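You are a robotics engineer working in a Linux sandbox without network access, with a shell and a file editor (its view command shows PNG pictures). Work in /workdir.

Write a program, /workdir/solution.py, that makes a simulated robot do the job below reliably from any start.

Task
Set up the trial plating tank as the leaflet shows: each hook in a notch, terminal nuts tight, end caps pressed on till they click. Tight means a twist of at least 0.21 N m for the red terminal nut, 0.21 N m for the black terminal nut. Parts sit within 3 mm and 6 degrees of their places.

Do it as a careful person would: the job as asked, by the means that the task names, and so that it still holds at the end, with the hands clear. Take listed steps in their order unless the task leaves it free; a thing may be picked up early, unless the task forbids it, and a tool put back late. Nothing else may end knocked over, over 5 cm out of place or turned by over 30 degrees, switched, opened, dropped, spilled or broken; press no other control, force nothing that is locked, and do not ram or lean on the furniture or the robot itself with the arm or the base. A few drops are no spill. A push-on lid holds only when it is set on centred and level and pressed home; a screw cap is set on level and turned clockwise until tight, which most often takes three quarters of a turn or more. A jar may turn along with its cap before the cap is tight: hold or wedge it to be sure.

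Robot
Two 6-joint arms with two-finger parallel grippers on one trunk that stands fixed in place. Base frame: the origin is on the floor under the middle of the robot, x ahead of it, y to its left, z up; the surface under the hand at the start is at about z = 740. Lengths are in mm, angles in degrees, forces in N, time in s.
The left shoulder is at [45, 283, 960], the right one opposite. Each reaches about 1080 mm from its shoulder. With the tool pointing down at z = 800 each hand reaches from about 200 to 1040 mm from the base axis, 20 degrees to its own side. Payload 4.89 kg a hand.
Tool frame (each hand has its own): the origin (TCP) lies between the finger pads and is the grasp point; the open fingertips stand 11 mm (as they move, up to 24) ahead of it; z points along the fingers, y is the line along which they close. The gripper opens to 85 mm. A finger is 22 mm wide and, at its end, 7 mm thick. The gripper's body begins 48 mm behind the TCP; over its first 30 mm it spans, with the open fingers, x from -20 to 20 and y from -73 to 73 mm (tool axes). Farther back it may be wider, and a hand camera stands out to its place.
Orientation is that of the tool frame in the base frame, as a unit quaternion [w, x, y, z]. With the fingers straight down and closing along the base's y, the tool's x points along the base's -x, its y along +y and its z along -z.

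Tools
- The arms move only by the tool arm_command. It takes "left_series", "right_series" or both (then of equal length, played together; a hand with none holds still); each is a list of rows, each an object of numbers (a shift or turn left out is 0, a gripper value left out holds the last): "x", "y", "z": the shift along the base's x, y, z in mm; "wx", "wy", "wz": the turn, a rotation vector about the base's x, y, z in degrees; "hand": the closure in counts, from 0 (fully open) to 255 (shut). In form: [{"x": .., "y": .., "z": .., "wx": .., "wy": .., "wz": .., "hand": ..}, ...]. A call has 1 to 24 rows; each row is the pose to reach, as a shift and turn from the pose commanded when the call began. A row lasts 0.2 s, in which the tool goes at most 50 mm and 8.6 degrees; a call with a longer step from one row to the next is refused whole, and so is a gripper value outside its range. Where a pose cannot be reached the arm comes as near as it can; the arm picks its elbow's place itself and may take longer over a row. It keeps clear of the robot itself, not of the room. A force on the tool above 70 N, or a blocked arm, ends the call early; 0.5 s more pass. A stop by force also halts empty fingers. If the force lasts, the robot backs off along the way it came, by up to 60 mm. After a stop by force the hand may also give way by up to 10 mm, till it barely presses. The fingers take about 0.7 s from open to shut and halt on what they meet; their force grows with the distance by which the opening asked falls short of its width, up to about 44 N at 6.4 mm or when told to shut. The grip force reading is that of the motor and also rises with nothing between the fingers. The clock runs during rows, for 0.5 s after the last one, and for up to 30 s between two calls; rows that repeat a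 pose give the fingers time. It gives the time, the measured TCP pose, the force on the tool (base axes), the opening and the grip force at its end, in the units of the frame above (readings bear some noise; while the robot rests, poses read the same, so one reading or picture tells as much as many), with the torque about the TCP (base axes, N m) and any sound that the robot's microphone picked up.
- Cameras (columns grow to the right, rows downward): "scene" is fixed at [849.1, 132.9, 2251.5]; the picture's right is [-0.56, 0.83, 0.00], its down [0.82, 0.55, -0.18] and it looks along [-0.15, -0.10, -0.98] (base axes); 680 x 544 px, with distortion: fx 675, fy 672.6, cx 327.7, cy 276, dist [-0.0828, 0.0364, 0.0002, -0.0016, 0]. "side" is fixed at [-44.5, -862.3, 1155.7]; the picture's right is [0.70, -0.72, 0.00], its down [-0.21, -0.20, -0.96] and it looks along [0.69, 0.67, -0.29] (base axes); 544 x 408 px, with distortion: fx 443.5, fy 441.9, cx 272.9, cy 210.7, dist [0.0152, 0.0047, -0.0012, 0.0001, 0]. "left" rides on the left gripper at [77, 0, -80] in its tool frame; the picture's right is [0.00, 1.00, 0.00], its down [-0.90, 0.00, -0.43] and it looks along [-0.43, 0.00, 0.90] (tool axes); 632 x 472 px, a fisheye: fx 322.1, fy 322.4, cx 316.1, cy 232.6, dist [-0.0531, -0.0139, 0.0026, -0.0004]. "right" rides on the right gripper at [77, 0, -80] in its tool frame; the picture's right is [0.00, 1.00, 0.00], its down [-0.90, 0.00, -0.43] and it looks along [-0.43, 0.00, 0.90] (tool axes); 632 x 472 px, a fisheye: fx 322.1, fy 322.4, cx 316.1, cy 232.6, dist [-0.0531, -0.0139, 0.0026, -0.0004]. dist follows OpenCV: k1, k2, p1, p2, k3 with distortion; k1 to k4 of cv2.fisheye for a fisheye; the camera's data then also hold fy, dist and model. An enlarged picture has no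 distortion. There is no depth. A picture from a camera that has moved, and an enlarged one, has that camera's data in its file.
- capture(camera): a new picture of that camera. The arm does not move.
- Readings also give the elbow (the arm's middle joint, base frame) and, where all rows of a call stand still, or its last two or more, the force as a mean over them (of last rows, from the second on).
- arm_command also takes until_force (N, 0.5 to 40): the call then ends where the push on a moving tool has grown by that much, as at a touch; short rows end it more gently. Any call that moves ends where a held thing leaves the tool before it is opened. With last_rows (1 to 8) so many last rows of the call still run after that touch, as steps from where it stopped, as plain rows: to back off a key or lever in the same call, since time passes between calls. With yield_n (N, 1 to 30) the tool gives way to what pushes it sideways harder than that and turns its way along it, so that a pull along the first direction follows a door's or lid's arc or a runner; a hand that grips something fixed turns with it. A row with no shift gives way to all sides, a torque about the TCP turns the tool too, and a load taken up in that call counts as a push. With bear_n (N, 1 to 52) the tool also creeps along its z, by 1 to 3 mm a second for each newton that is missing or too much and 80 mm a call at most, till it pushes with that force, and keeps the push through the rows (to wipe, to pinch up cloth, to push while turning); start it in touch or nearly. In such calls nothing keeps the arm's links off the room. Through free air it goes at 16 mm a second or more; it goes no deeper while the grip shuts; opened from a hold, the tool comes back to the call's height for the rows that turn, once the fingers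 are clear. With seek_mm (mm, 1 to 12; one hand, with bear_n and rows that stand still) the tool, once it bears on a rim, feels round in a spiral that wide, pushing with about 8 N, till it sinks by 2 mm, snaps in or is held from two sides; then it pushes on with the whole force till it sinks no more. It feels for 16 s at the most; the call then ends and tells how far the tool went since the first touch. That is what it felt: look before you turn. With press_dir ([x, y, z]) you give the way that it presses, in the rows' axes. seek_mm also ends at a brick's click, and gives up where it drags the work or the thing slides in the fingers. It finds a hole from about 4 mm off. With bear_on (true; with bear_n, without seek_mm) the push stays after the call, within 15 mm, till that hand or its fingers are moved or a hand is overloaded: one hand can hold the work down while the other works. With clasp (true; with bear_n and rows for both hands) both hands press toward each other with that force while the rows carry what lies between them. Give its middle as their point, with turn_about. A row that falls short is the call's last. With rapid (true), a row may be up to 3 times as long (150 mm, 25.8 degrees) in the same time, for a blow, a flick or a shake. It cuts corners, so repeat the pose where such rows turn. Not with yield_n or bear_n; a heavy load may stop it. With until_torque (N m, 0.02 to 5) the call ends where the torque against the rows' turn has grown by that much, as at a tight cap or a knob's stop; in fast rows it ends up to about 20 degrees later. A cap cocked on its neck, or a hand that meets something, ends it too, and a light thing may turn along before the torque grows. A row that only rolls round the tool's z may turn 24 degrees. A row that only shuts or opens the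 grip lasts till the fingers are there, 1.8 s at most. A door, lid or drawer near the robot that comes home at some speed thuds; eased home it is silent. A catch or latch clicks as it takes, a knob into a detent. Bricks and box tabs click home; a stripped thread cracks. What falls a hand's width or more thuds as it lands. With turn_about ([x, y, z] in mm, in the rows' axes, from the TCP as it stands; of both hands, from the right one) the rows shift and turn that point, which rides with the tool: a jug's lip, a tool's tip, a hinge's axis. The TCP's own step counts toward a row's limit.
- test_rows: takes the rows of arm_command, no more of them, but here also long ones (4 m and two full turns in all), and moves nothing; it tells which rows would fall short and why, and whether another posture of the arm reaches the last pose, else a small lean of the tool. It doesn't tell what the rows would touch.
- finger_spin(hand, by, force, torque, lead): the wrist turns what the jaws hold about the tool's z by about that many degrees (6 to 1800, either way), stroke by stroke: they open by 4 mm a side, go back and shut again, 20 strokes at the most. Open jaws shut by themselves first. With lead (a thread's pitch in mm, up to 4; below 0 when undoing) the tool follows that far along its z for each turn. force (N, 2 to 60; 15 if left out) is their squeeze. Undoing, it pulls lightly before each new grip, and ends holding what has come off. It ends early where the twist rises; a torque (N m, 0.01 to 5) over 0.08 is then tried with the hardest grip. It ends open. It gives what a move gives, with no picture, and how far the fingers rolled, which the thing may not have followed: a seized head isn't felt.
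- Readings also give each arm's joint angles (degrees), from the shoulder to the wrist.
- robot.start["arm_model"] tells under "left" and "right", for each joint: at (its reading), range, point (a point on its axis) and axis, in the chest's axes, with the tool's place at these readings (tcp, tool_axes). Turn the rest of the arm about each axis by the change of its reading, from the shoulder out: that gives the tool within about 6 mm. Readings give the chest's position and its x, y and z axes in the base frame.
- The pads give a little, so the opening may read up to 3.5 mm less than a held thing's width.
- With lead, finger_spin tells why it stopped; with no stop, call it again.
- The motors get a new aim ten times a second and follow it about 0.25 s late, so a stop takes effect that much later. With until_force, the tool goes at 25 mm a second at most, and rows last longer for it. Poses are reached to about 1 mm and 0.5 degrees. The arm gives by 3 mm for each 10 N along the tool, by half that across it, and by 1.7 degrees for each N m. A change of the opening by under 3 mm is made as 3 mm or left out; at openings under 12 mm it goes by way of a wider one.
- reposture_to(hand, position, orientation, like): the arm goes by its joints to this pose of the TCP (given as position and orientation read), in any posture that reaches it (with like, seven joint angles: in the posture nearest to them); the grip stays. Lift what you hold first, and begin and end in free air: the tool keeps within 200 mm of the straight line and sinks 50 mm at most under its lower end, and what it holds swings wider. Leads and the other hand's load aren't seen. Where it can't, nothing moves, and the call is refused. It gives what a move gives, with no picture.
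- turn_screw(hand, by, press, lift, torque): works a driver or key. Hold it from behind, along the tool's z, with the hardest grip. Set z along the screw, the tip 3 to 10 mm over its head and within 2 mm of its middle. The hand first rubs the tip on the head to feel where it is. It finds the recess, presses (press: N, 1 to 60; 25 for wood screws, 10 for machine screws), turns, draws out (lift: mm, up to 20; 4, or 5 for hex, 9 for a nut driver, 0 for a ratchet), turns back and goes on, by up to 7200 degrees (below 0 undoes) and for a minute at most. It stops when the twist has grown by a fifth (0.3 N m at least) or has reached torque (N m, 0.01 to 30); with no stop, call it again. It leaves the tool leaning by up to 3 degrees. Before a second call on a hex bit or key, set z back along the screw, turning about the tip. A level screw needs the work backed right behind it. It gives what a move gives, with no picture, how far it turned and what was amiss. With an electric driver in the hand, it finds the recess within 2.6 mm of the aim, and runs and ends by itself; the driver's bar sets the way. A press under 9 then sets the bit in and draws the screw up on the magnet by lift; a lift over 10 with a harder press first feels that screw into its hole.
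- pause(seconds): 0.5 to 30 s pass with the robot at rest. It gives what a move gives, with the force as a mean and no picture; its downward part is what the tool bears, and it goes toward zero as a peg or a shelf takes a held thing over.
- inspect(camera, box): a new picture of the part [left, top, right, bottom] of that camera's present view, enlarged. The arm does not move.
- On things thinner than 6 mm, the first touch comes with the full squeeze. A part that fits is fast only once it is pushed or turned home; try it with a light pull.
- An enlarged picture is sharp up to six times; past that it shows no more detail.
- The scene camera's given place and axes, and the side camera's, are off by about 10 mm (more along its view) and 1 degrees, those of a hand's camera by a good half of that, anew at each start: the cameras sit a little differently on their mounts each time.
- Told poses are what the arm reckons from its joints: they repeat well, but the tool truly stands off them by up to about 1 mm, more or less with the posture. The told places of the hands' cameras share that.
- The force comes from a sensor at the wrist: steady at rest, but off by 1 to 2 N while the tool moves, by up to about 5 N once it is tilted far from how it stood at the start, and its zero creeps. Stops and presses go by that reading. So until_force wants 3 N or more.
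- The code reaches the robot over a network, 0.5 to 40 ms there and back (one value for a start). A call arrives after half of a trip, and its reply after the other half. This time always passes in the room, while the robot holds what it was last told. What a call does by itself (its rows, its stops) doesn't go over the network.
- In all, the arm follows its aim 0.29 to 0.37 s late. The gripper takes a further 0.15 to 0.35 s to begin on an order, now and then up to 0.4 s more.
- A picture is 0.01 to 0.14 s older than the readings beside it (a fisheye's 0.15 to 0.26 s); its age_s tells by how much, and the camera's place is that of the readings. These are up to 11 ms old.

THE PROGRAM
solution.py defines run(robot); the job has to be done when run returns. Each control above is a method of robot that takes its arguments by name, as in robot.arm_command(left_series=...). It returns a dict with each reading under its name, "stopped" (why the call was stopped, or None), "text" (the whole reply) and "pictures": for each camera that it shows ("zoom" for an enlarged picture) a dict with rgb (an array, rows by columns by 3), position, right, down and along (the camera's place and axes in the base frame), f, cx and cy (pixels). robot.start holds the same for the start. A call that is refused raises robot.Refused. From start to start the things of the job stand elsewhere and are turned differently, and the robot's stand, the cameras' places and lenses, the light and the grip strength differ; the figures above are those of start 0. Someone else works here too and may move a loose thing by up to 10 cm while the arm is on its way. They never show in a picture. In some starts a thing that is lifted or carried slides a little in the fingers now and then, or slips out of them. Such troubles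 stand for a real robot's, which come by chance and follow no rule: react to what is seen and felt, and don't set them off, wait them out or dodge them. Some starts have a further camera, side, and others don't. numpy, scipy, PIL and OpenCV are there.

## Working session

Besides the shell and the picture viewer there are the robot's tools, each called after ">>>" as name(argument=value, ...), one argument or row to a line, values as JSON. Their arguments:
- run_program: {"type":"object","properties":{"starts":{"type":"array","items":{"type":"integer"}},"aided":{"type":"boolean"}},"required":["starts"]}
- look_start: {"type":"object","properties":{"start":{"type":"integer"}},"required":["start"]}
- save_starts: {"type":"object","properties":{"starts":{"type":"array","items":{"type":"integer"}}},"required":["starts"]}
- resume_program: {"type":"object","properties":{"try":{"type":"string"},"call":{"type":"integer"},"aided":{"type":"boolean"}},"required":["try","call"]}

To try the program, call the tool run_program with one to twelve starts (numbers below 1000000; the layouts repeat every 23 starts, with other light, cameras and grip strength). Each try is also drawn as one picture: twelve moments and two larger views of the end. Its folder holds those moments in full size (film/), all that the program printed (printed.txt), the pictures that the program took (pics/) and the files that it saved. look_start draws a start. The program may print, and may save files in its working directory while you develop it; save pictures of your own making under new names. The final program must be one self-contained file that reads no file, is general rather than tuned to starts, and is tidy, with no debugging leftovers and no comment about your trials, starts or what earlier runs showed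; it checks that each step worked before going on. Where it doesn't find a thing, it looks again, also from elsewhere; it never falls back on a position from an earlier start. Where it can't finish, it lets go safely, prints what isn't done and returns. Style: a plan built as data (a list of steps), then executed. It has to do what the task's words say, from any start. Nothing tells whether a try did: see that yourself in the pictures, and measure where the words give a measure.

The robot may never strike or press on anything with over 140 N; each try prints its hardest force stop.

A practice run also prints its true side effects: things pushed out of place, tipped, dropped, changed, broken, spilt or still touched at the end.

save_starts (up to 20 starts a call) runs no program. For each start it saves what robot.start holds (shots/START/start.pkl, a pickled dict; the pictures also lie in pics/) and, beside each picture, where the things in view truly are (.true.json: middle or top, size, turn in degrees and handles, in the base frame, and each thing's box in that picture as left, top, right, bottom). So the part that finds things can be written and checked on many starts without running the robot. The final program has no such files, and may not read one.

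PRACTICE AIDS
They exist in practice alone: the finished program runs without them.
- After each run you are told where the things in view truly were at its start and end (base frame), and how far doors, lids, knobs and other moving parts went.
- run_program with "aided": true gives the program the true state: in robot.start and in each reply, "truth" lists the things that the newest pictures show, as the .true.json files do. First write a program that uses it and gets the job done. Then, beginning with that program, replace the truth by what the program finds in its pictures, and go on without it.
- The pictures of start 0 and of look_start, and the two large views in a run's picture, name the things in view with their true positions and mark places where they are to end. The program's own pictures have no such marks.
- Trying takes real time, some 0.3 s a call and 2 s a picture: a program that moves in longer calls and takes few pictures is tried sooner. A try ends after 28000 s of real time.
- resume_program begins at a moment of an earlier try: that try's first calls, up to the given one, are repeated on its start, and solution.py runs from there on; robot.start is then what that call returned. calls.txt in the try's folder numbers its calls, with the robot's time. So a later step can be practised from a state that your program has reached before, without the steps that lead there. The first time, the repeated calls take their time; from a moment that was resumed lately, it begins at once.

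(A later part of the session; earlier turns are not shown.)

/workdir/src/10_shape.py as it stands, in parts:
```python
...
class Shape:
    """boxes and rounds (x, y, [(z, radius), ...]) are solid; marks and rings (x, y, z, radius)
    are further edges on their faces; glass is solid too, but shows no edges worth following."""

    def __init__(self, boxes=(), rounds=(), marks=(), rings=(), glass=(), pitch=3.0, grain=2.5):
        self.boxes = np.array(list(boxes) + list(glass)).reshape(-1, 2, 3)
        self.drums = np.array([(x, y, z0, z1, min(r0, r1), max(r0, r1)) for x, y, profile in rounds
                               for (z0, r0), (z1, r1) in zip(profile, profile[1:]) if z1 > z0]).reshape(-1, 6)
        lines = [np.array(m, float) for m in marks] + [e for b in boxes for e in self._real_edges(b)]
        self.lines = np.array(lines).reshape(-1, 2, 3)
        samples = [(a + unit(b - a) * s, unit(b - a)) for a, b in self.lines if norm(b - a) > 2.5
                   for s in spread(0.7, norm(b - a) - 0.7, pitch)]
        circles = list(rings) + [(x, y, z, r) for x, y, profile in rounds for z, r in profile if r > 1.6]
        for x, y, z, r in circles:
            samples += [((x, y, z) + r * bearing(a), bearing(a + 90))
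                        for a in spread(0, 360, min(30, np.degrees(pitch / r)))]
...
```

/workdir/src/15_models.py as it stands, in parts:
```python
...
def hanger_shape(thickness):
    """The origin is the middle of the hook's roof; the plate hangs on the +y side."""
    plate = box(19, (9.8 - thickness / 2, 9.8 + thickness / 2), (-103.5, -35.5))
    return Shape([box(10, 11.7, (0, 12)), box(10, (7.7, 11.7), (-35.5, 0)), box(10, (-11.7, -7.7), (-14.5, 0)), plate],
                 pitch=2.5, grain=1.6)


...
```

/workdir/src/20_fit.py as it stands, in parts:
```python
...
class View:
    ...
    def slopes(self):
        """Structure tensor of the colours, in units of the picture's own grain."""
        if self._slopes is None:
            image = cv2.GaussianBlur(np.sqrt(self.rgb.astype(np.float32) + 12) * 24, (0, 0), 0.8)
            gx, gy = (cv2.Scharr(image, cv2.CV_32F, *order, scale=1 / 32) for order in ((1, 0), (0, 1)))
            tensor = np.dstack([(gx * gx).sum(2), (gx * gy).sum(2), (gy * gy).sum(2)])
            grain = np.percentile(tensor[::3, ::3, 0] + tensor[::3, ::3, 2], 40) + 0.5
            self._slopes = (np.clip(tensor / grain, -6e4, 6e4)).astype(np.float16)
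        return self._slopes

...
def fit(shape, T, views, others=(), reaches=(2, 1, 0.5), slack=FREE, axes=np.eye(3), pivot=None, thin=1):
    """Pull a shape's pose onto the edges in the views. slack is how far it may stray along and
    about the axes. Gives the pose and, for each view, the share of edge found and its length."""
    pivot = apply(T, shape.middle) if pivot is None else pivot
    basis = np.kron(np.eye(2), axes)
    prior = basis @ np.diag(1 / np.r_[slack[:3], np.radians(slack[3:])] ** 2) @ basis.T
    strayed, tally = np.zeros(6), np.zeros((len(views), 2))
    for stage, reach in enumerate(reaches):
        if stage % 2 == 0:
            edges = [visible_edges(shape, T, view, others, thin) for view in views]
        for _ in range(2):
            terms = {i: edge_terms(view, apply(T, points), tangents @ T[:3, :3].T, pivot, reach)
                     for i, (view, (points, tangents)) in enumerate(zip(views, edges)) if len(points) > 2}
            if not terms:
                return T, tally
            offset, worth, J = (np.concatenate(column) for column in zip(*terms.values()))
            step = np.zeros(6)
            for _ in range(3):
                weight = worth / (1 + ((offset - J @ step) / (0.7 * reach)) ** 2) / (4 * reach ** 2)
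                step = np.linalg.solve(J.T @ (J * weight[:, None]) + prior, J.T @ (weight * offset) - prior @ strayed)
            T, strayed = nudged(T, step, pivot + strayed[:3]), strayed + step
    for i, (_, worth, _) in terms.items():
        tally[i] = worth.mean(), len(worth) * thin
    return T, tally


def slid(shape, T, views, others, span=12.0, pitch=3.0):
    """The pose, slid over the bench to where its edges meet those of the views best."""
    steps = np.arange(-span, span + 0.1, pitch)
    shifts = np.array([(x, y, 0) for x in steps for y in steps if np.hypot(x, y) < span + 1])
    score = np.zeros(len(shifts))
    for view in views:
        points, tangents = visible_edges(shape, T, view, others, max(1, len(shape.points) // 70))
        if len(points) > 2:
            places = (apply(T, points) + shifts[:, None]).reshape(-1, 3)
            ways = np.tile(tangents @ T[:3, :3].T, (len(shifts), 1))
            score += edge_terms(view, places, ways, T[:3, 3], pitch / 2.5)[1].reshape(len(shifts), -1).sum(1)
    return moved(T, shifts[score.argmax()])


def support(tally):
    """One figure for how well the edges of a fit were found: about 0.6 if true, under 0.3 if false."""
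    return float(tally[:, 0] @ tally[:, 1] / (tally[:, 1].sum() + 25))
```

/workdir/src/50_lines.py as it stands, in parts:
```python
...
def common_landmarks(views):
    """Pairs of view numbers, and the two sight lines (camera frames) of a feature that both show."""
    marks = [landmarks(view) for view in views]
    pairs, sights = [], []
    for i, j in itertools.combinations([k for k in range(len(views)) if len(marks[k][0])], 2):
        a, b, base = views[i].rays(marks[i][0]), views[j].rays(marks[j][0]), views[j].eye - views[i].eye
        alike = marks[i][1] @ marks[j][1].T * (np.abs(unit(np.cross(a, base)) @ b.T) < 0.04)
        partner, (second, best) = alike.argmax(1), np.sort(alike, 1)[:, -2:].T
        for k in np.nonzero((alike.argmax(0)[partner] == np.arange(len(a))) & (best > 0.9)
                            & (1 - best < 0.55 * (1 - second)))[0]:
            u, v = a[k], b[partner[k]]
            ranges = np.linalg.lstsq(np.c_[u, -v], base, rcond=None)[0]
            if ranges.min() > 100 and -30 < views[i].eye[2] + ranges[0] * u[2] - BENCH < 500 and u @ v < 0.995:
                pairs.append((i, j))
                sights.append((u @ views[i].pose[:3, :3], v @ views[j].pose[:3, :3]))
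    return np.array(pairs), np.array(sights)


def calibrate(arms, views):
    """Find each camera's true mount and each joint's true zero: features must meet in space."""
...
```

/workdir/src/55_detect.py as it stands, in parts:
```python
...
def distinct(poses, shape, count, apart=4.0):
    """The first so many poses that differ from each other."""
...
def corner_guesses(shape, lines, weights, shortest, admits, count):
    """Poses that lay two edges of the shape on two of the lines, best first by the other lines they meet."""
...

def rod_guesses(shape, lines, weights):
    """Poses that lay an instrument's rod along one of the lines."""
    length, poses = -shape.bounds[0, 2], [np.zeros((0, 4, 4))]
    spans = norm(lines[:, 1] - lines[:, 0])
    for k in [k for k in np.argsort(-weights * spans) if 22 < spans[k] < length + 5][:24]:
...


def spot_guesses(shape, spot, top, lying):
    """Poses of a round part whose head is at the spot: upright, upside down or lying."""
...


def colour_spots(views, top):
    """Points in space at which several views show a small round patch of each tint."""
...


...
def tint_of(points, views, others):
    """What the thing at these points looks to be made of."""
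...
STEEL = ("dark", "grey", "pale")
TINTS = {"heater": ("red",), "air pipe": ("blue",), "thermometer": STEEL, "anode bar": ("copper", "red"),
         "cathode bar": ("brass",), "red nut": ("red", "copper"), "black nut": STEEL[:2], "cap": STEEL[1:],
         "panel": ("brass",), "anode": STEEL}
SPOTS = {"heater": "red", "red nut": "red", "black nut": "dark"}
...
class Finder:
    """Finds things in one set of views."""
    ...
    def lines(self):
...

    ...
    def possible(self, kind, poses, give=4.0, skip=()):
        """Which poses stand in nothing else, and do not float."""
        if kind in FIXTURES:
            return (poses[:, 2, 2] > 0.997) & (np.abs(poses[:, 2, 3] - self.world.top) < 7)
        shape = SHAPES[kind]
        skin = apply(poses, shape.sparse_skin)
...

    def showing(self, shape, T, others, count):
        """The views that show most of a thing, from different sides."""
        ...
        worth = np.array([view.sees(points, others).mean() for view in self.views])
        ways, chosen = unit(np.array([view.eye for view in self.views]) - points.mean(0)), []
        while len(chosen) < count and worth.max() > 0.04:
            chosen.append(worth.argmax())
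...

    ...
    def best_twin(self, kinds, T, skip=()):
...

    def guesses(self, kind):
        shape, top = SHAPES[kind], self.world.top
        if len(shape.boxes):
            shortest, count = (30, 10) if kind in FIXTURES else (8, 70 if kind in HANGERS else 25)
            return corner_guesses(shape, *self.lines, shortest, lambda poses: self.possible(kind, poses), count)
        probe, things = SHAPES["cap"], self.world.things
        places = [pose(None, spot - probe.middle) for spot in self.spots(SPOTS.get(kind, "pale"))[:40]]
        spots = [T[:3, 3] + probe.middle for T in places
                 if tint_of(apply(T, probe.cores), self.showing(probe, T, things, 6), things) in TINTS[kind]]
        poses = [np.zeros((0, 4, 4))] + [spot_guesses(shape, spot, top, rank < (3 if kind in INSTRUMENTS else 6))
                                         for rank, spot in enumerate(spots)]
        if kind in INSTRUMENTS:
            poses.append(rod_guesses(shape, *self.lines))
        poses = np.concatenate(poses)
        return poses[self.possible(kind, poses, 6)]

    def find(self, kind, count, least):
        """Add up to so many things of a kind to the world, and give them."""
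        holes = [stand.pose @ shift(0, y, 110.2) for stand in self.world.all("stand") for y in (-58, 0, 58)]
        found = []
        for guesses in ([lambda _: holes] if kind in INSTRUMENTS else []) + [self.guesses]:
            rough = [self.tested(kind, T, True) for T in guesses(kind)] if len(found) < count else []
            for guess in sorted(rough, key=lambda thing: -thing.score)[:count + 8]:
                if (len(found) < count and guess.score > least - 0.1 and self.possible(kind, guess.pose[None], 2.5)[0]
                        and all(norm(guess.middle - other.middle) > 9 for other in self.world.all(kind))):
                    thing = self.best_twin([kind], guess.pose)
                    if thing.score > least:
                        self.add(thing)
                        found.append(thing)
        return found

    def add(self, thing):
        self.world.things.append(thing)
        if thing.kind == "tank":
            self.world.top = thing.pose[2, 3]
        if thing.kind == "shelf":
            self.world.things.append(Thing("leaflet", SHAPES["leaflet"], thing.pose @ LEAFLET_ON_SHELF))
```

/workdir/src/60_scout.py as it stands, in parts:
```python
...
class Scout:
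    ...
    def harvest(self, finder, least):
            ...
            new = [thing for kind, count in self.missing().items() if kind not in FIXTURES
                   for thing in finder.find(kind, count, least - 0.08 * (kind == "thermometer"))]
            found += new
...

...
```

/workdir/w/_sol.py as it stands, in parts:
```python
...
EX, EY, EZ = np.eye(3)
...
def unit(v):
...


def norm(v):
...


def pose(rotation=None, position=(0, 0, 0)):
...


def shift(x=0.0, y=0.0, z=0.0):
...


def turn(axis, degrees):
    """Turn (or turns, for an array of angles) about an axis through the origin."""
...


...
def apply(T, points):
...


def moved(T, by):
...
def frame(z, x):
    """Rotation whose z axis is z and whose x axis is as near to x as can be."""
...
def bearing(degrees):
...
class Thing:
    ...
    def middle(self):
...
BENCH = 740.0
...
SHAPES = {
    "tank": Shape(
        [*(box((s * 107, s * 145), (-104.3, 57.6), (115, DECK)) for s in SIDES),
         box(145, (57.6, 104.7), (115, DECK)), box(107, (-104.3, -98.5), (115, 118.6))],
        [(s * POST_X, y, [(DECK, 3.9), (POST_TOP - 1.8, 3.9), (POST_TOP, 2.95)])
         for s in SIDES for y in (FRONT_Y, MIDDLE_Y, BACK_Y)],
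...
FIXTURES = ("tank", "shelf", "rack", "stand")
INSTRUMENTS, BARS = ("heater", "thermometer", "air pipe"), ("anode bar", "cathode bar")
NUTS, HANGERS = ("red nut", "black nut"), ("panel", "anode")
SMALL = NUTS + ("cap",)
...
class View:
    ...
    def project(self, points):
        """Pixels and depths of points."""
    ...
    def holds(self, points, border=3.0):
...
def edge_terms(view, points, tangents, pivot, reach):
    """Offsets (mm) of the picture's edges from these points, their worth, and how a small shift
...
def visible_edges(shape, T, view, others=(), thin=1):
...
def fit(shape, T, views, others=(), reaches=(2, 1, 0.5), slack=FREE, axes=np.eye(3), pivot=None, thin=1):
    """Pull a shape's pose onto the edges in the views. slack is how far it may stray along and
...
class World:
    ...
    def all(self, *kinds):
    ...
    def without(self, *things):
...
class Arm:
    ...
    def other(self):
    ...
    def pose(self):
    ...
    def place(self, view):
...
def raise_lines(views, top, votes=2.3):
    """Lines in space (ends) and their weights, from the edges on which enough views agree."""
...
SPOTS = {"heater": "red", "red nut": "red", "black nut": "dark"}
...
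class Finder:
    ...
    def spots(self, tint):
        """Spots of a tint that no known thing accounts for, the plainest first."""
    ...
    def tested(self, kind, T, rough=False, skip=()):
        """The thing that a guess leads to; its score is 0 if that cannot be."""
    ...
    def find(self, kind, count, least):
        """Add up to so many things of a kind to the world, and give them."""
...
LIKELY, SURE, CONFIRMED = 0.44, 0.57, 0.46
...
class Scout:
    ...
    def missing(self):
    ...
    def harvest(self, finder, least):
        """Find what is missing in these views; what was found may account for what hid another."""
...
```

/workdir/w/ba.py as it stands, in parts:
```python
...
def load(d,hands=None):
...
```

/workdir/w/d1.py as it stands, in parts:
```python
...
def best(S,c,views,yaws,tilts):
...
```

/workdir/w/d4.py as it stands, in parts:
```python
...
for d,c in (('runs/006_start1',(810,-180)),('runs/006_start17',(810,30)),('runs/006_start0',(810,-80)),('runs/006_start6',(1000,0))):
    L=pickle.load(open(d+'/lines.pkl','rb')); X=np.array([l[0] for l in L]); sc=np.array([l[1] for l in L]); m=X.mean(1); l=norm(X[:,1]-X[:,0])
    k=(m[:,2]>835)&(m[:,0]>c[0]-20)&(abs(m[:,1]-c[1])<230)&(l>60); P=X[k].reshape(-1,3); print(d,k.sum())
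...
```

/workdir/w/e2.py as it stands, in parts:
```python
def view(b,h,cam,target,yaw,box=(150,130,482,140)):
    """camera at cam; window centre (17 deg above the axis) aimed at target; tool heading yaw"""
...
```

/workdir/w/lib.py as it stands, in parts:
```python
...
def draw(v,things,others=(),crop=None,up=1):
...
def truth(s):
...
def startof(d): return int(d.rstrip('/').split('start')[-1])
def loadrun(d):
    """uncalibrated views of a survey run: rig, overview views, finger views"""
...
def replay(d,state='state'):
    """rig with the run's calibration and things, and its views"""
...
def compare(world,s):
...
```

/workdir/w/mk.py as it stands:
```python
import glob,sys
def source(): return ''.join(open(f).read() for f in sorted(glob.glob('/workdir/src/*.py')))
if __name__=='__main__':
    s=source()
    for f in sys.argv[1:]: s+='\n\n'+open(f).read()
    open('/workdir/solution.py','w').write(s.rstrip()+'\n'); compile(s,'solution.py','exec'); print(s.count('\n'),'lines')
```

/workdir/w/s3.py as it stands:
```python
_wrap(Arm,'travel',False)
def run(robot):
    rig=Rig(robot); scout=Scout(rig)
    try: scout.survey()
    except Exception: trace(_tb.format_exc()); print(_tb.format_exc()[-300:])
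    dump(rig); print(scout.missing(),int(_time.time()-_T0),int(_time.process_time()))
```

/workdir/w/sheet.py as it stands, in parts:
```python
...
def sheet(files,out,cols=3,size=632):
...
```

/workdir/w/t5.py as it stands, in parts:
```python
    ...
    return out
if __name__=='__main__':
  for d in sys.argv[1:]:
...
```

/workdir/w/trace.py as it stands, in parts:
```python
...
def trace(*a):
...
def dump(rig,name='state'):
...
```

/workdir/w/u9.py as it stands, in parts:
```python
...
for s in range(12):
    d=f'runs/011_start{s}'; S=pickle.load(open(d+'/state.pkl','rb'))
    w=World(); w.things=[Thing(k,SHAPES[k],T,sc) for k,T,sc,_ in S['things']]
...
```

View /workdir/w/a.png

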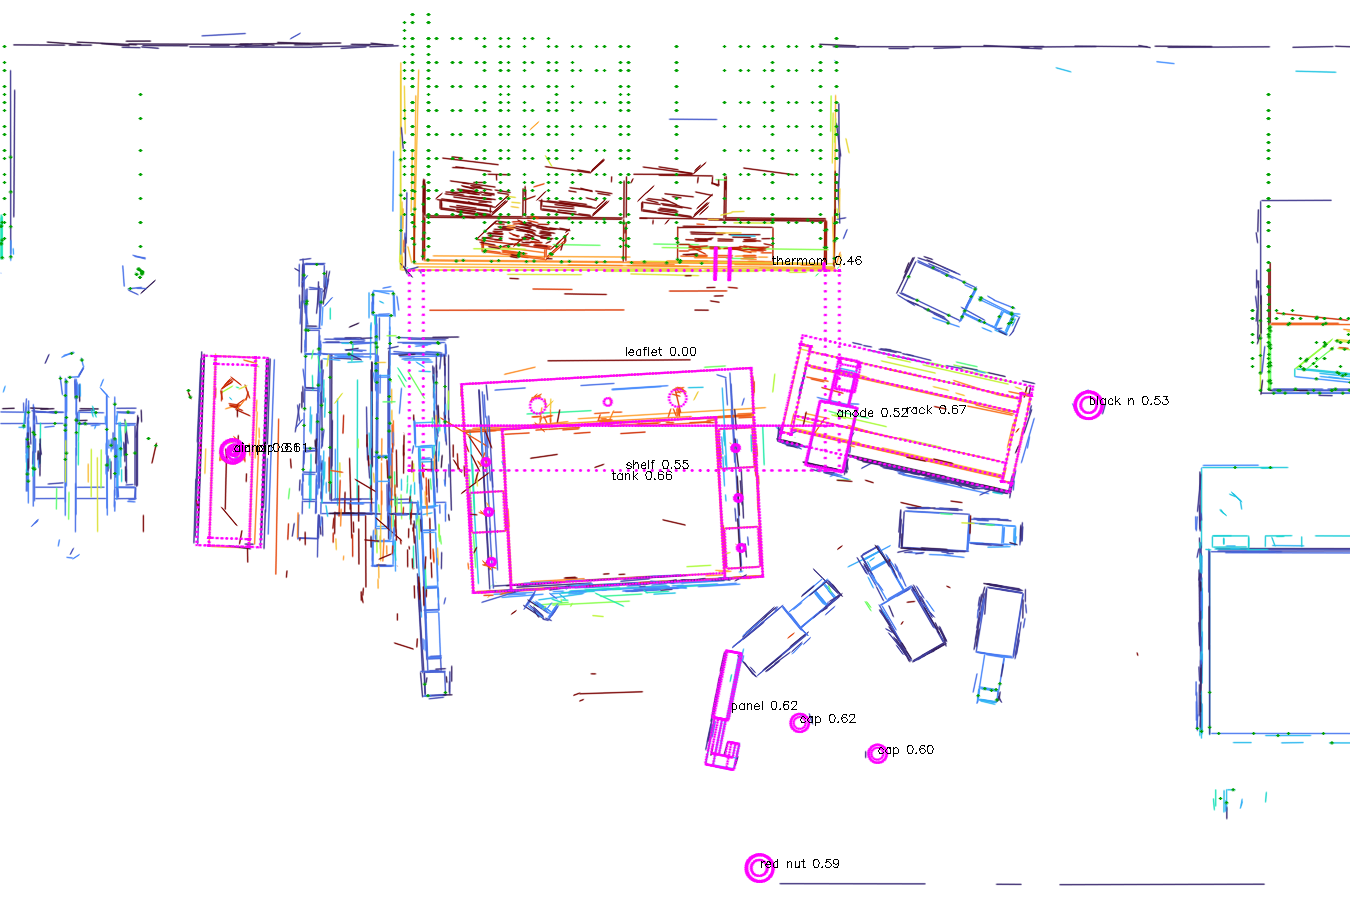

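```bash
cd /workdir; export OMP_NUM_THREADS=1 OPENBLAS_NUM_THREADS=1; python3 - <<'EOF'
p='src/55_detect.py'; s=open(p).read()
s=s.replace('''            return (poses[:, 2, 2] > 0.997) & (np.abs(poses[:, 2, 3] - self.world.top) < 7)
''','''            facing = (poses[:, 0, 0] > 0.8) | (kind != "shelf")
            return facing & (poses[:, 2, 2] > 0.997) & (np.abs(poses[:, 2, 3] - self.world.top) < 7)
''')
s=s.replace("ways, chosen = unit(np.array([view.eye for view in self.views]) - points.mean(0)), []\n        while len(chosen) < count and worth.max() > 0.04:","ways, chosen = unit(np.reshape([view.eye for view in self.views], (-1, 3)) - points.mean(0)), []\n        while len(chosen) < count and worth.max(initial=0) > 0.04:")
open(p,'w').write(s)
EOF
cat > w/u12.py <<'EOF'
from lib import *
ims=[]
for s in (0,5,6,8,9,11):
    d=f'runs/011_start{s}'; rig,V=replay(d); W=rig.world; t=W.all('thermometer')[0]; F=Finder(W,V['all'])
    print(s,round(t.score,2),t.middle.round(), [l.strip()[:120] for l in open(d+'/trace.txt') if 'thermometer' in l])
    th=[x for x in truth(s) if 'thermo' in x['name']][0]; P=np.array(th['centre'])
    for v in F.showing(t.shape,t.pose,W.without(t),2): ims.append(draw(v,[t],W.things,True,2))
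    vs=[v for v in V['over'] if v.holds(P[None],40)[0]]; vs.sort(key=lambda v:norm(v.eye-P)/v.f)
    for v in vs[:2]:
        px,dep=v.project(P); h=int(80*v.f/dep); ims.append(cv2.getRectSubPix(v.rgb[:,:,::-1].copy(),(2*h,2*h),tuple(map(float,px))))
sheet(ims,'w/a.png',8,190)
EOF
python3 w/u12.py
```

```text
0 0.41 [672. 515. 759.] ['127 c116 p38 = find [<thermometer [663, 515, 760] z[-1.0, -0.03, -0.0] s0.41>]', '127 c116 p38 > confirm <thermometer [663, 515, 760] z[-1.0, -0.03, -0.0] s0.41>', '208 c150 p49   = find [<thermometer [672, 515, 759] z[-1.0, -0.04, 0.0] s0.41>]']
5 0.48 [616. 520. 758.] ['127 c116 p38 = find [<thermometer [615, 521, 758] z[-1.0, -0.0, 0.0] s0.39>]', '127 c116 p38 > confirm <thermometer [615, 521, 758] z[-1.0, -0.0, 0.0] s0.39>']
6 0.52 [717.   7. 757.] ['126 c116 p38 = find [<thermometer [900, -702, 765] z[-0.1, -0.98, -0.18] s0.39>]', '126 c116 p38 > confirm <thermometer [900, -702, 765] z[-0.1, -0.98, -0.18] s0.39>', '404 c251 p82  = find [<thermometer [754, 236, 768] z[-1.0, -0.08, 0.02] s0.40>]', '404 c251 p82  > confirm <thermometer [754, 236, 768] z[-1.0, -0.08, 0.02] s0.40> False', '517 c305 p99  = find [<thermometer [832, 320, 797] z[-0.99, -0.11, -0.02] s0.43>]', '517 c305 p99  > confirm <thermometer [832, 320, 797] z[-0.99, -0.11, -0.02] s0.43> False', '593 c340 p110  = find [<thermometer [717, 7, 757] z[-0.01, -1.0, 0.01] s0.52>]']
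8 0.54 [651. 519. 759.] ['127 c116 p38 = find [<thermometer [665, 519, 759] z[-1.0, 0.0, -0.0] s0.44>]', '127 c116 p38 > confirm <thermometer [665, 519, 759] z[-1.0, 0.0, -0.0] s0.44>', '352 c215 p70  = find [<thermometer [651, 519, 759] z[-1.0, -0.0, 0.01] s0.54>]']
9 0.38 [631. 570. 759.] ['123 c116 p38 = find [<thermometer [638, 570, 757] z[-1.0, -0.0, 0.01] s0.40>]', '123 c116 p38 > confirm <thermometer [638, 570, 757] z[-1.0, -0.0, 0.01] s0.40>', '198 c149 p49   = find [<thermometer [631, 570, 759] z[1.0, -0.0, 0.0] s0.38>]']
11 0.48 [674. 471. 758.] ['126 c116 p38 = find [<thermometer [674, 470, 757] z[-1.0, -0.0, 0.0] s0.44>]', '126 c116 p38 > confirm <thermometer [674, 470, 757] z[-1.0, -0.0, 0.0] s0.44>']
```

View /workdir/w/a.png

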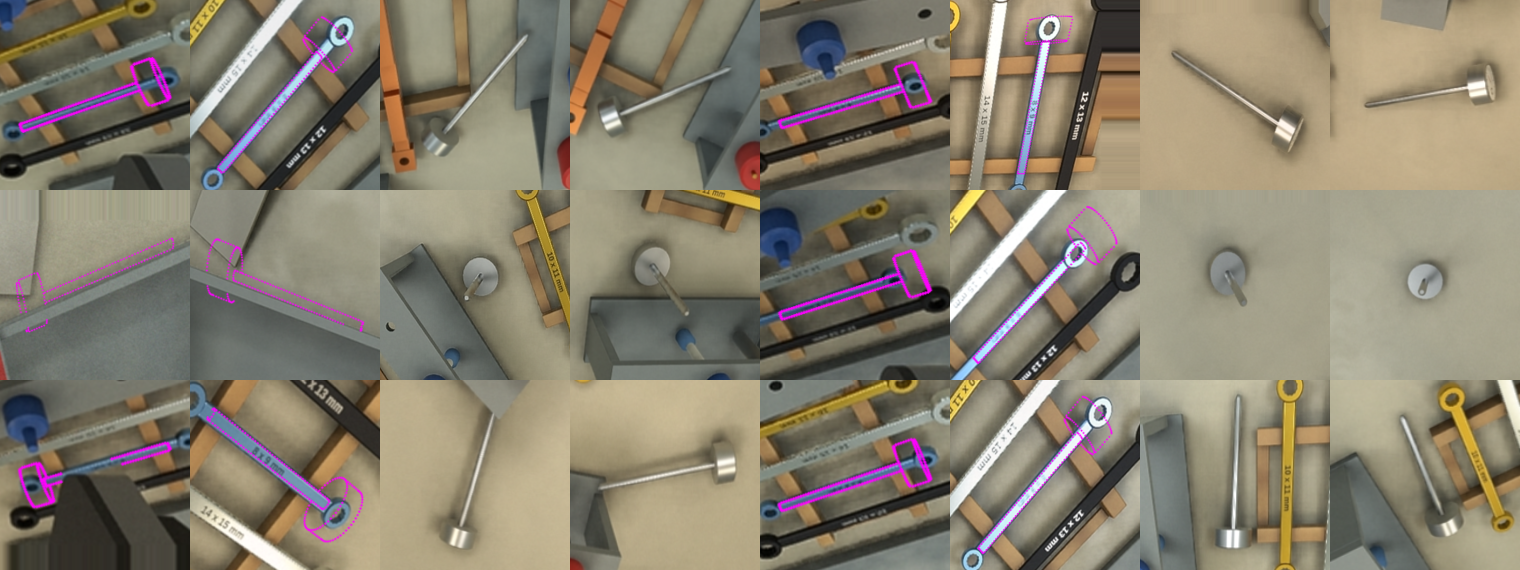

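```bash
cd /workdir; export OMP_NUM_THREADS=1 OPENBLAS_NUM_THREADS=1; cat > w/u13.py <<'EOF'
from lib import *
def parts(F,t,skip):
    others=F.world.without(*skip); w=[[],[]]
    for v in F.showing(t.shape,t.pose,others,12):
        p,g=visible_edges(t.shape,t.pose,v,others)
        if len(p)>2:
            o=edge_terms(v,apply(t.pose,p),g@t.pose[:3,:3].T,t.middle,0.5)[1]; w[0]+=list(o[p[:,2]>-1]); w[1]+=list(o[p[:,2]<=-1])
    return [round(float(np.mean(x)),2) for x in w]+[len(x) for x in w]
for s in (0,1,3,5,6,7,8,9,11):
    d=f'runs/011_start{s}'; rig,V=replay(d); W=rig.world; t=W.all('thermometer')[0]; F=Finder(W,V['over']); sh=t.shape
    th=[x for x in truth(s) if 'thermo' in x['name']][0]; P=np.array(th['centre']); ti=np.radians(th['tilt'])
    R=frame(bearing(np.arange(0,360,8))*np.sin(ti)+EZ*np.cos(ti),(0.6,0.1,0.8)) if th['tilt']<175 else frame(-EZ[None],(1,0,0))
    r=max([F.tested('thermometer',T,True,(t,)) for T in pose(R,P-R@sh.middle)],key=lambda x:x.score); r=F.tested('thermometer',r.pose,False,(t,))
    f=F.tested('thermometer',t.pose,False,(t,))
    head=apply(r.pose,[0,0,7]); W.things.remove(t); sp=F.spots('pale'); dd=norm(np.array(sp)-head)
    print(s,'true',round(r.score,2),parts(F,r,()),round(norm(r.middle-P),1),'found',round(f.score,2),parts(F,f,()),'spot rank',dd.argmin(),dd.min().round(),(sp[dd.argmin()]-head).round())
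EOF
python3 w/u13.py
```

```text
0 true 0.41 [0.39, 0.44, 883, 798] 2.7 found 0.42 [0.09, 0.68, 605, 792] spot rank 6 7.0 [-0. -4.  5.]
1 true 0.4 [0.46, 0.34, 1006, 1083] 1.7 found 0.41 [0.39, 0.43, 1006, 1086] spot rank 24 9.0 [3. 2. 8.]
3 true 0.7 [0.66, 0.78, 758, 781] 1.8 found 0.71 [0.66, 0.77, 760, 779] spot rank 56 8.0 [-2.  7.  3.]
5 true 0.41 [0.36, 0.39, 892, 1010] 1.2 found 0.44 [0.1, 0.75, 578, 704] spot rank 20 12.0 [-5. -3. 11.]
6 true 0.58 [0.62, 0.56, 741, 811] 1.4 found 0.21 [0.02, 0.33, 684, 1081] spot rank 39 8.0 [3. 7. 3.]
7 true 0.0 [0.38, 0.38, 752, 805] 0.7 found 0.0 [0.38, 0.38, 758, 807] spot rank 56 37.0 [-21.  29.   8.]
8 true 0.7 [0.68, 0.84, 348, 205] 1.7 found 0.35 [0.08, 0.62, 584, 764] spot rank 30 11.0 [10. -2.  4.]
9 true 0.39 [0.43, 0.35, 832, 721] 1.7 found 0.34 [0.06, 0.68, 607, 543] spot rank 40 8.0 [ 6.  2. -5.]
11 true 0.38 [0.39, 0.37, 712, 765] 1.9 found 0.4 [0.09, 0.79, 804, 919] spot rank 15 9.0 [-1.  0.  9.]
```

```bash
cd /workdir; export OMP_NUM_THREADS=1 OPENBLAS_NUM_THREADS=1; python3 - <<'EOF'
p='src/20_fit.py'; s=open(p).read()
a=s.index('def slid'); b=s.index('def support')
s=s[:a]+'''def glance(points, tangents, poses, view, reach):
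    """For each of many poses, how much edge a view shows at these points of a shape; NaN if out of it."""
    places, ways = apply(poses, points), tangents @ np.swapaxes(poses[:, :3, :3], 1, 2)
    inside, found = np.nonzero(view.holds(places).all(1))[0], np.full(len(poses), np.nan)
    for k in np.array_split(inside, len(inside) * len(points) // 20000 + 1) if len(inside) and len(points) else ():
        worth = edge_terms(view, places[k].reshape(-1, 3), ways[k].reshape(-1, 3), 0, reach)[1]
        found[k] = worth.reshape(len(k), -1).mean(1)
    return found


def slid(shape, T, views, others):
    """The pose, slid over the bench to where its edges meet those of the views best."""
    steps = np.arange(-12, 13, 3)
    poses = moved(T, np.array([(x, y, 0) for x in steps for y in steps if np.hypot(x, y) < 13]))
    thin = max(1, len(shape.points) // 50)
    found = [glance(*visible_edges(shape, T, view, others, thin), poses, view, 1.2) for view in views]
    return poses[np.nansum(found, 0).argmax()]


'''+s[b:]
s=s.replace('''    about the axes. Gives the pose and, for each view, the share of edge found and its length."""''','''    about the axes. Gives the pose and, for each view and end of the shape, the amount of edge
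    found and of edge looked for."""''')
s=s.replace("strayed, tally = np.zeros(6), np.zeros((len(views), 2))","strayed, tally = np.zeros(6), np.zeros((len(views), 2, 2))")
s=s.replace('''        tally[i] = worth.mean(), len(worth) * thin
''','''        upper = edges[i][0][:, 2] > shape.neck
        tally[i] = [(worth[end].sum() * thin, end.sum() * thin) for end in (~upper, upper)]
''')
a=s.index('def support')
s=s[:a]+'''def support(tally):
    """One figure for how well the edges of a fit were found: about 0.6 if true, under 0.3 if false."""
    found, sought = tally.sum(0).T
    whole = found.sum() / (sought.sum() + 25)
    return float(min(whole, 1.4 * ((found + 25 * whole) / (sought + 25)).min()))


'''
open(p,'w').write(s)
p='src/10_shape.py'; s=open(p).read()
s=s.replace('''    are further edges on their faces; glass is solid too, but shows no edges worth following."""

    def __init__(self, boxes=(), rounds=(), marks=(), rings=(), glass=(), pitch=3.0, grain=2.5):
''','''    are further edges on their faces; glass is solid too, but shows no edges worth following.
    A fit must find edges both above and below the height of the neck."""

    def __init__(self, boxes=(), rounds=(), marks=(), rings=(), glass=(), pitch=3.0, grain=2.5, neck=-1.0):
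        self.neck = neck
''')
open(p,'w').write(s)
p='src/15_models.py'; s=open(p).read()
s=s.replace("pitch=2.5, grain=1.6)","pitch=2.5, grain=1.6, neck=-35)")
open(p,'w').write(s)
p='src/55_detect.py'; s=open(p).read()
a=s.index('def rod_guesses'); b=s.index('def spot_guesses')
s=s[:a]+'''def rod_guesses(shape, lines, weights, views, admits):
    """Poses that lay an instrument's rod along one of the lines, and its head on edges of the views."""
    length, poses = -shape.bounds[0, 2], [np.zeros((0, 4, 4))]
    spans = norm(lines[:, 1] - lines[:, 0])
    for k in [k for k in np.argsort(-weights * spans) if 20 < spans[k] < length + 5][:200]:
        for near, far in (lines[k], lines[k, ::-1]):
            axis = unit(near - far)
            poses.append(pose(frame(axis, np.cross(axis, (0.6, 0.1, 0.8))),
                              near + np.outer(np.arange(0, max(length - spans[k], 1), 5), axis)))
    poses = np.concatenate(poses)
    poses = poses[admits(poses)]
    rims = np.nonzero(norm(shape.points[:, :2]) > 11)[0][::4]
    found = np.reshape([glance(shape.points[rims], shape.tangents[rims], poses, view, 1.8) for view in views], (len(views), -1))
    return distinct(poses[np.argsort(-np.nansum(found, 0) / (np.isfinite(found).sum(0) + 1))], shape, 60)


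'''+s[b:]
s=s.replace("poses.append(rod_guesses(shape, *self.lines))","poses.append(rod_guesses(shape, *self.lines, self.views, lambda poses: self.possible(kind, poses, 6)))")
s=s.replace('''"thermometer": STEEL,''','''"thermometer": STEEL + ("brass", "copper"),\n        ''').replace('''\n         "anode bar": ("copper", "red"),\n         "cathode bar"''','''\n         "anode bar": ("copper", "red"), "cathode bar"''')
open(p,'w').write(s)
p='src/60_scout.py'; s=open(p).read()
s=s.replace('least - 0.08 * (kind == "thermometer")','least - 0.12 * (kind == "thermometer")')
open(p,'w').write(s)
EOF
grep -n -A4 '^TINTS' src/55_detect.py
cat > w/u14.py <<'EOF'
from lib import *
import cProfile,pstats
def lines_of(d,V,top):
    if not os.path.exists(d+'/lines.pkl'): pickle.dump(raise_lines(V['over'],top),open(d+'/lines.pkl','wb'))
    return pickle.load(open(d+'/lines.pkl','rb'))
if __name__=='__main__':
  for s in map(int,sys.argv[1:]):
    d=f'runs/011_start{s}'; rig,V=replay(d); W=rig.world; W.things=W.without(*W.all('thermometer')); W.clutter=None; F=Finder(W,V['over']); F._lines=lines_of(d,V,W.top)
    th=[x for x in truth(s) if 'thermo' in x['name']][0]; P=np.array(th['centre']); F.spots('pale'); t0=time.time()
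    g=F.guesses('thermometer'); t1=time.time(); r=[F.tested('thermometer',T,True) for T in g]; o=np.argsort([-t.score for t in r])
    print(s,len(g),[(int(k)-len(g),round(r[k].score,2),int(norm(r[k].middle-P))) for k in o[:7]],round(t1-t0,1),round(time.time()-t1,1))
EOF
(python3 w/u14.py 0 1 3 5 & python3 w/u14.py 6 7 8 9 11; wait)
```

```text
153:TINTS = {"heater": ("red",), "air pipe": ("blue",), "thermometer": STEEL + ("brass", "copper"),
154-         "anode bar": ("copper", "red"), "cathode bar": ("brass",), "red nut": ("red", "copper"), "black nut": STEEL[:2], "cap": STEEL[1:],
155-         "panel": ("brass",), "anode": STEEL}
156-SPOTS = {"heater": "red", "red nut": "red", "black nut": "dark"}
157-
0 272 [(-54, 0.39, 2), (-35, 0.38, 2), (-45, 0.22, 166), (-257, 0.21, 429), (-7, 0.21, 291), (-17, 0.2, 260), (-27, 0.2, 151)] 2.6 7.6
1 271 [(-60, 0.41, 0), (-58, 0.4, 1), (-4, 0.24, 132), (-23, 0.23, 94), (-52, 0.23, 276), (-2, 0.2, 234), (-21, 0.2, 324)] 2.8 7.0
3 259 [(-37, 0.68, 1), (-51, 0.68, 1), (-31, 0.68, 1), (-58, 0.68, 1), (-49, 0.68, 1), (-41, 0.68, 1), (-39, 0.67, 1)] 2.4 6.9
5 265 [(-47, 0.4, 2), (-57, 0.39, 1), (-34, 0.37, 2), (-36, 0.24, 257), (-28, 0.24, 137), (-25, 0.23, 13), (-11, 0.23, 15)] 2.4 6.7
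6 269 [(-35, 0.58, 1), (-41, 0.57, 1), (-60, 0.57, 1), (-59, 0.57, 1), (-52, 0.53, 1), (-57, 0.52, 1), (-37, 0.51, 2)] 2.5 7.4
7 271 [(-42, 0.36, 2), (-24, 0.27, 2), (-59, 0.26, 720), (-51, 0.25, 715), (-50, 0.24, 717), (-43, 0.22, 216), (-52, 0.2, 249)] 2.8 7.1
8 269 [(-53, 0.72, 1), (-47, 0.71, 1), (-50, 0.71, 1), (-52, 0.69, 1), (-54, 0.55, 8), (-42, 0.36, 286), (-21, 0.27, 265)] 2.6 6.6
9 264 [(-28, 0.39, 2), (-26, 0.38, 1), (-29, 0.37, 2), (-25, 0.36, 1), (-55, 0.28, 220), (-19, 0.24, 297), (-17, 0.2, 276)] 2.3 6.7
11 273 [(-50, 0.39, 2), (-39, 0.32, 373), (-51, 0.29, 373), (-43, 0.27, 245), (-49, 0.25, 369), (-53, 0.24, 365), (-18, 0.24, 117)] 2.5 7.3
```

```bash
cd /workdir; export OMP_NUM_THREADS=1 OPENBLAS_NUM_THREADS=1; python3 - <<'EOF'
p='src/50_lines.py'; s=open(p).read()
s=s.replace("np.partition(alike, -2, 1)[:, -2:].T","np.sort(alike, 1)[:, -2:].T")
open(p,'w').write(s)
p='src/20_fit.py'; s=open(p).read()
s=s.replace('''        """Structure tensor of the colours, in units of the picture's own grain."""''','''        """Structure tensor of the colours over the root of its trace, in 64ths of the picture's own grain."""''')
s=s.replace('''            grain = np.percentile(tensor[::3, ::3, 0] + tensor[::3, ::3, 2], 40) + 0.5
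            self._slopes = (tensor / grain).astype(np.float32)
''','''            trace = tensor[..., :1] + tensor[..., 2:] + 1e-3
            grain = np.percentile(trace[::3, ::3], 40) + 0.5
            self._slopes = np.clip(64 * tensor / np.sqrt(trace * grain), -3e4, 3e4).astype(np.int16)
''')
s=s.replace('''        J = cv2.remap(self.slopes(), x + nx * steps, y + ny * steps, cv2.INTER_LINEAR)
        across = J[..., 0] * nx * nx + 2 * J[..., 1] * nx * ny + J[..., 2] * ny * ny
        along = J[..., 0] + J[..., 2] - across
''','''        J = cv2.remap(self.slopes(), x + nx * steps, y + ny * steps, cv2.INTER_LINEAR) / np.float32(64)
        trace = J[..., 0] + J[..., 2]
        across = trace * (J[..., 0] * (nx * nx) + J[..., 1] * (2 * nx * ny) + J[..., 2] * (ny * ny))
        along = trace * trace - across
''')
open(p,'w').write(s)
EOF
python3 w/u15.py runs/011_start4 | cut -c1-420 | head -6
cat > w/all.py <<'EOF'
from lib import *
for d in sys.argv[1:]:
    rig,V=loadrun(d); views=V['over']; sc=Scout(rig); t=time.time()
    if os.path.exists(d+'/prep2.pkl'): cal,L=pickle.load(open(d+'/prep2.pkl','rb'))
    else: calibrate(rig.arms,views); cal,L=[(a.mount,a.zeros) for a in rig.arms],raise_lines(views,BENCH); pickle.dump((cal,L),open(d+'/prep2.pkl','wb'))
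    for a,c in zip(rig.arms,cal): a.mount,a.zeros=c
    for v in views: rig.arms[v.hand=='left'].place(v)
    finder=Finder(rig.world,views); finder._lines=L
    for kind in FIXTURES: finder.find(kind,1,LIKELY)
    sc.harvest(finder,LIKELY); print(d,int(time.time()-t),sc.missing(),[x for x in compare(rig.world,startof(d)) if 'MISS' not in x],[(t.kind,round(t.score,2)) for t in rig.world.things if 0<t.score<0.52],flush=True)
EOF
(python3 w/all.py runs/011_start{0,1,2,3,5,6} & python3 w/all.py runs/011_start{7,8,9,10,11}; wait) | sed 's/np.float64//g'
```

```text
cal 11.587106704711914
lines 21.980801820755005
fix 24.30841326713562
harvest 39.55636978149414
39.60067081451416 {} []
[('tank', 0.66), ('shelf', 0.57), ('leaflet', 0.0), ('rack', 0.64), ('stand', 0.75), ('heater', 0.6), ('air pipe', 0.62), ('anode bar', 0.68), ('anode bar', 0.69), ('cathode bar', 0.63), ('panel', 0.58), ('panel', 0.58), ('panel', 0.59), ('anode', 0.58), ('anode', 0.51), ('anode', 0.5), ('red nut', 0.58), ('red nut', 0.55), ('black nut', 0.57), ('thermometer', 0.91), ('cap', 0.64), ('cap', 0.61), ('cap', 0.6), ('anod
runs/011_start0 37 {} ['anode[615.0, -500.0, 745.0] tilt 78: off 4 1'] [('anode', 0.48)]
runs/011_start7 39 {'red nut': 1} ['red nut[485.0, -158.0, 751.0] tilt 0: off 460 1'] [('air pipe', 0.48), ('red nut', 0.51), ('thermometer', 0.45), ('cap', 0.5), ('anode', 0.46), ('anode', 0.47)]
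runs/011_start8 33 {} [] []
runs/011_start1 39 {} [] [('red nut', 0.51)]
runs/011_start2 35 {'black nut': 1} [] [('shelf', 0.52), ('anode', 0.49)]
runs/011_start9 50 {'heater': 1, 'cap': 1} ['cap[467.0, -4.0, 749.0] tilt 0: off 275 1'] [('thermometer', 0.5)]
runs/011_start3 41 {'cap': 1} ['cap[495.0, -64.0, 749.0] tilt 0: off 84 0'] []
runs/011_start10 37 {} [] [('anode', 0.49)]
runs/011_start5 43 {'heater': 1} [] [('red nut', 0.49)]
runs/011_start11 42 {'cap': 1} [] [('anode', 0.52), ('thermometer', 0.5)]
runs/011_start6 31 {'panel': 1} ['panel[970.0, -71.0, 744.0] tilt 77: off 255 -0'] [('panel', 0.47), ('anode', 0.5), ('anode', 0.49), ('anode', 0.49)]
```

```bash
cd /workdir; export OMP_NUM_THREADS=1 OPENBLAS_NUM_THREADS=1; cat > w/u16.py <<'EOF'
from lib import *
def parts(F,t,skip):
    others=F.world.without(*skip); views=F.showing(t.shape,t.pose,others,12); T,tl=fit(t.shape,t.pose,views,others,(0.7,0.5)); f=tl.sum(0); return (f[:,0]/f[:,1]).round(2),f[:,1]
for s,k in ((9,'heater'),(5,'heater'),(7,'air pipe'),(2,'black nut'),(7,'red nut'),(9,'cap'),(3,'cap'),(11,'cap')):
    d=f'runs/011_start{s}'; rig,V=replay(d); W=rig.world; F=Finder(W,V['over'])
    for t in W.all(k):
        r=F.tested(k,t.pose,False,(t,)); W.things.remove(t); sp=np.array(F.spots(SPOTS.get(k,'red'))); dd=norm(sp-t.middle); W.things.append(t)
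        print(s,k,t.middle.round(),round(t.score,2),round(r.score,2),round(F.tested(k,t.pose,True,(t,)).score,2),parts(F,t,(t,)),'spot',dd.argmin(),dd.min().round())
EOF
python3 w/u16.py 2>&1 | grep -v Warn
```

```text
  others=F.world.without(*skip); views=F.showing(t.shape,t.pose,others,12); T,tl=fit(t.shape,t.pose,views,others,(0.7,0.5)); f=tl.sum(0); return (f[:,0]/f[:,1]).round(2),f[:,1]
9 heater [698. 377. 821.] 0.58 0.58 0.59 (array([0.64, 0.57]), array([ 459., 1672.])) spot 15 63.0
5 heater [659. 329. 820.] 0.68 0.61 0.0 (array([0.69, 0.59]), array([ 469., 1364.])) spot 16 141.0
7 air pipe [729. 262. 817.] 0.65 0.47 0.46 (array([0.27, 0.46]), array([ 674., 1324.])) spot 16 44.0
2 black nut [ 657. -396.  753.] 0.6 0.5 0.56 (array([nan, 0.4]), array([   0., 1643.])) spot 10 10.0
7 red nut [ 669. -579.  752.] 0.6 0.52 0.53 (array([ nan, 0.51]), array([   0., 1528.])) spot 15 6.0
7 red nut [ 485. -158.  751.] 0.58 0.57 0.56 (array([ nan, 0.58]), array([   0., 1708.])) spot 5 8.0
9 cap [ 569. -259.  750.] 0.67 0.66 0.64 (array([ nan, 0.68]), array([  0., 845.])) spot 38 2.0
9 cap [ 572. -299.  749.] 0.65 0.66 0.62 (array([ nan, 0.67]), array([  0., 877.])) spot 41 2.0
9 cap [467.  -4. 749.] 0.62 0.62 0.59 (array([ nan, 0.63]), array([  0., 863.])) spot 47 3.0
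3 cap [ 498. -148.  749.] 0.63 0.63 0.6 (array([ nan, 0.65]), array([  0., 807.])) spot 31 3.0
3 cap [ 503. -202.  749.] 0.71 0.63 0.61 (array([ nan, 0.64]), array([  0., 864.])) spot 43 3.0
3 cap [494. -65. 749.] 0.66 0.59 0.6 (array([ nan, 0.63]), array([  0., 578.])) spot 53 4.0
11 cap [ 490. -403.  748.] 0.62 0.62 0.61 (array([ nan, 0.64]), array([  0., 783.])) spot 14 2.0
11 cap [ 776. -270.  748.] 0.6 0.6 0.6 (array([ nan, 0.63]), array([  0., 571.])) spot 40 3.0
11 cap [ 497. -243.  749.] 0.73 0.62 0.59 (array([ nan, 0.64]), array([  0., 762.])) spot 45 2.0
```

```bash
cd /workdir; export OMP_NUM_THREADS=1 OPENBLAS_NUM_THREADS=1; python3 - <<'EOF'
p='src/55_detect.py'; s=open(p).read()
a=s.index('def spot_guesses'); b=s.index('def colour_spots')
s=s[:a]+'''def spot_guesses(shape, spot, top):
    """Poses of a round part whose head is at the spot: upright, upside down, then lying."""
    head = np.array([0, 0, min(shape.bounds[1, 2] / 2, 13)])
    length = head[2] - shape.bounds[0, 2]
    rise = np.clip((spot[2] - top - 3) / length, 0, 0.9) if length > 40 else 0
    ways = bearing(np.arange(0, 360, 8 if length > 40 else 30)) * np.sqrt(1 - rise ** 2) + rise * EZ
    R = frame(np.vstack([EZ, -EZ, ways]), (0.6, 0.1, 0.8))
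    poses = pose(R, spot - R @ head)
    lowest = apply(poses, shape.skin)[..., 2].min(1) - top
    return moved(poses, np.outer(lowest * (lowest < 5), -EZ))


'''+s[b:]
a=s.index('    def guesses(self, kind):'); b=s.index('    def add(self, thing)')
s=s[:a]+'''    def guesses(self, kind):
        """Batches of poses to try, the likeliest first."""
        shape, things = SHAPES[kind], self.world.things
        if len(shape.boxes):
            shortest, count = (30, 10) if kind in FIXTURES else (8, 70 if kind in HANGERS else 25)
            yield corner_guesses(shape, *self.lines, shortest, lambda poses: self.possible(kind, poses), count)
        if kind in INSTRUMENTS:
            yield [stand.pose @ shift(0, y, 110.2) @ turn(EZ, roll)
                   for stand in self.world.all("stand") for y in (-58, 0, 58) for roll in (0, 60, 120)]
            yield rod_guesses(shape, *self.lines, self.views, lambda poses: self.possible(kind, poses, 6))
        if kind in SPOTS:
            probe, poses = SHAPES["cap"], []
            for spot in self.spots(SPOTS[kind]):
                T = pose(None, spot - probe.middle)
                if tint_of(apply(T, probe.cores), self.showing(probe, T, things, 6), things) in TINTS[kind]:
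                    poses.append(spot_guesses(shape, spot, self.world.top))
            poses = np.reshape(poses, (len(poses), -1 if poses else 3, 4, 4))
            for batch in (poses[:12, :2], poses[12:, 0], poses[:4, 2:], poses[4:20 if kind in SMALL else 0, 2:]):
                batch = batch.reshape(-1, 4, 4)
                yield batch[self.possible(kind, batch, 6)]

    def find(self, kind, count, least):
        """Add up to so many things of a kind to the world, and give them."""
        found = []
        for batch in self.guesses(kind):
            for guess in sorted((self.tested(kind, T, True) for T in batch), key=lambda thing: -thing.score)[:count + 8]:
                if (guess.score > least - 0.1 and self.possible(kind, guess.pose[None], 2.5)[0]
                        and all(norm(guess.middle - other.middle) > 9 for other in self.world.all(kind))):
                    thing = self.best_twin([kind], guess.pose)
                    if thing.score > least:
                        self.add(thing)
                        found.append(thing)
                    if len(found) == count:
                        return found
        return found

'''+s[b:]
open(p,'w').write(s)
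EOF
(python3 w/all.py runs/011_start{2,3,5} & python3 w/all.py runs/011_start{7,9,11}; wait) | sed 's/np.float64//g'
```

```text
runs/011_start2 18 {'black nut': 1} [] [('shelf', 0.52), ('anode', 0.49)]
runs/011_start7 18 {'red nut': 1} ['red nut[485.0, -158.0, 751.0] tilt 0: off 460 1'] [('air pipe', 0.48), ('red nut', 0.51), ('thermometer', 0.45), ('cap', 0.5), ('anode', 0.46), ('anode', 0.47)]
runs/011_start3 12 {} [] []
runs/011_start9 13 {} [] [('thermometer', 0.5)]
runs/011_start5 15 {} [] [('red nut', 0.49)]
runs/011_start11 14 {} [] [('anode', 0.52), ('thermometer', 0.5)]
```

```bash
cd /workdir; export OMP_NUM_THREADS=1 OPENBLAS_NUM_THREADS=1; python3 - <<'EOF'
p='src/55_detect.py'; s=open(p).read()
s=s.replace('''            for spot in self.spots(SPOTS[kind]):
                T = pose(None, spot - probe.middle)
                if tint_of(apply(T, probe.cores), self.showing(probe, T, things, 6), things) in TINTS[kind]:
''','''            for rank, spot in enumerate(self.spots(SPOTS[kind])):
                T = pose(None, spot - probe.middle)
                if rank < 12 or tint_of(apply(T, probe.cores), self.showing(probe, T, things, 6), things) in TINTS[kind]:
''')
s=s.replace("poses[4:20 if kind in SMALL else 0, 2:]","poses[4:24 if kind in SMALL else 0, 2:]")
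open(p,'w').write(s)
EOF
(python3 w/all.py runs/011_start2 & python3 w/all.py runs/011_start7; wait) | sed 's/np.float64//g'
python3 w/mk.py w/trace.py w/s3.py; (for i in $(seq 40); do sleep 10; ps -eo pid,pcpu,rss,args --sort=-pcpu | head -4 | cut -c1-150; free -m | sed -n 2p; done > /tmp/ps.log 2>&1 &)
```

```text
runs/011_start2 18 {'black nut': 1} [] [('shelf', 0.52), ('anode', 0.49)]
runs/011_start7 19 {'red nut': 1} ['red nut[485.0, -158.0, 751.0] tilt 0: off 460 1'] [('air pipe', 0.48), ('red nut', 0.51), ('thermometer', 0.45), ('cap', 0.5), ('anode', 0.46), ('anode', 0.47)]
1563 lines
```

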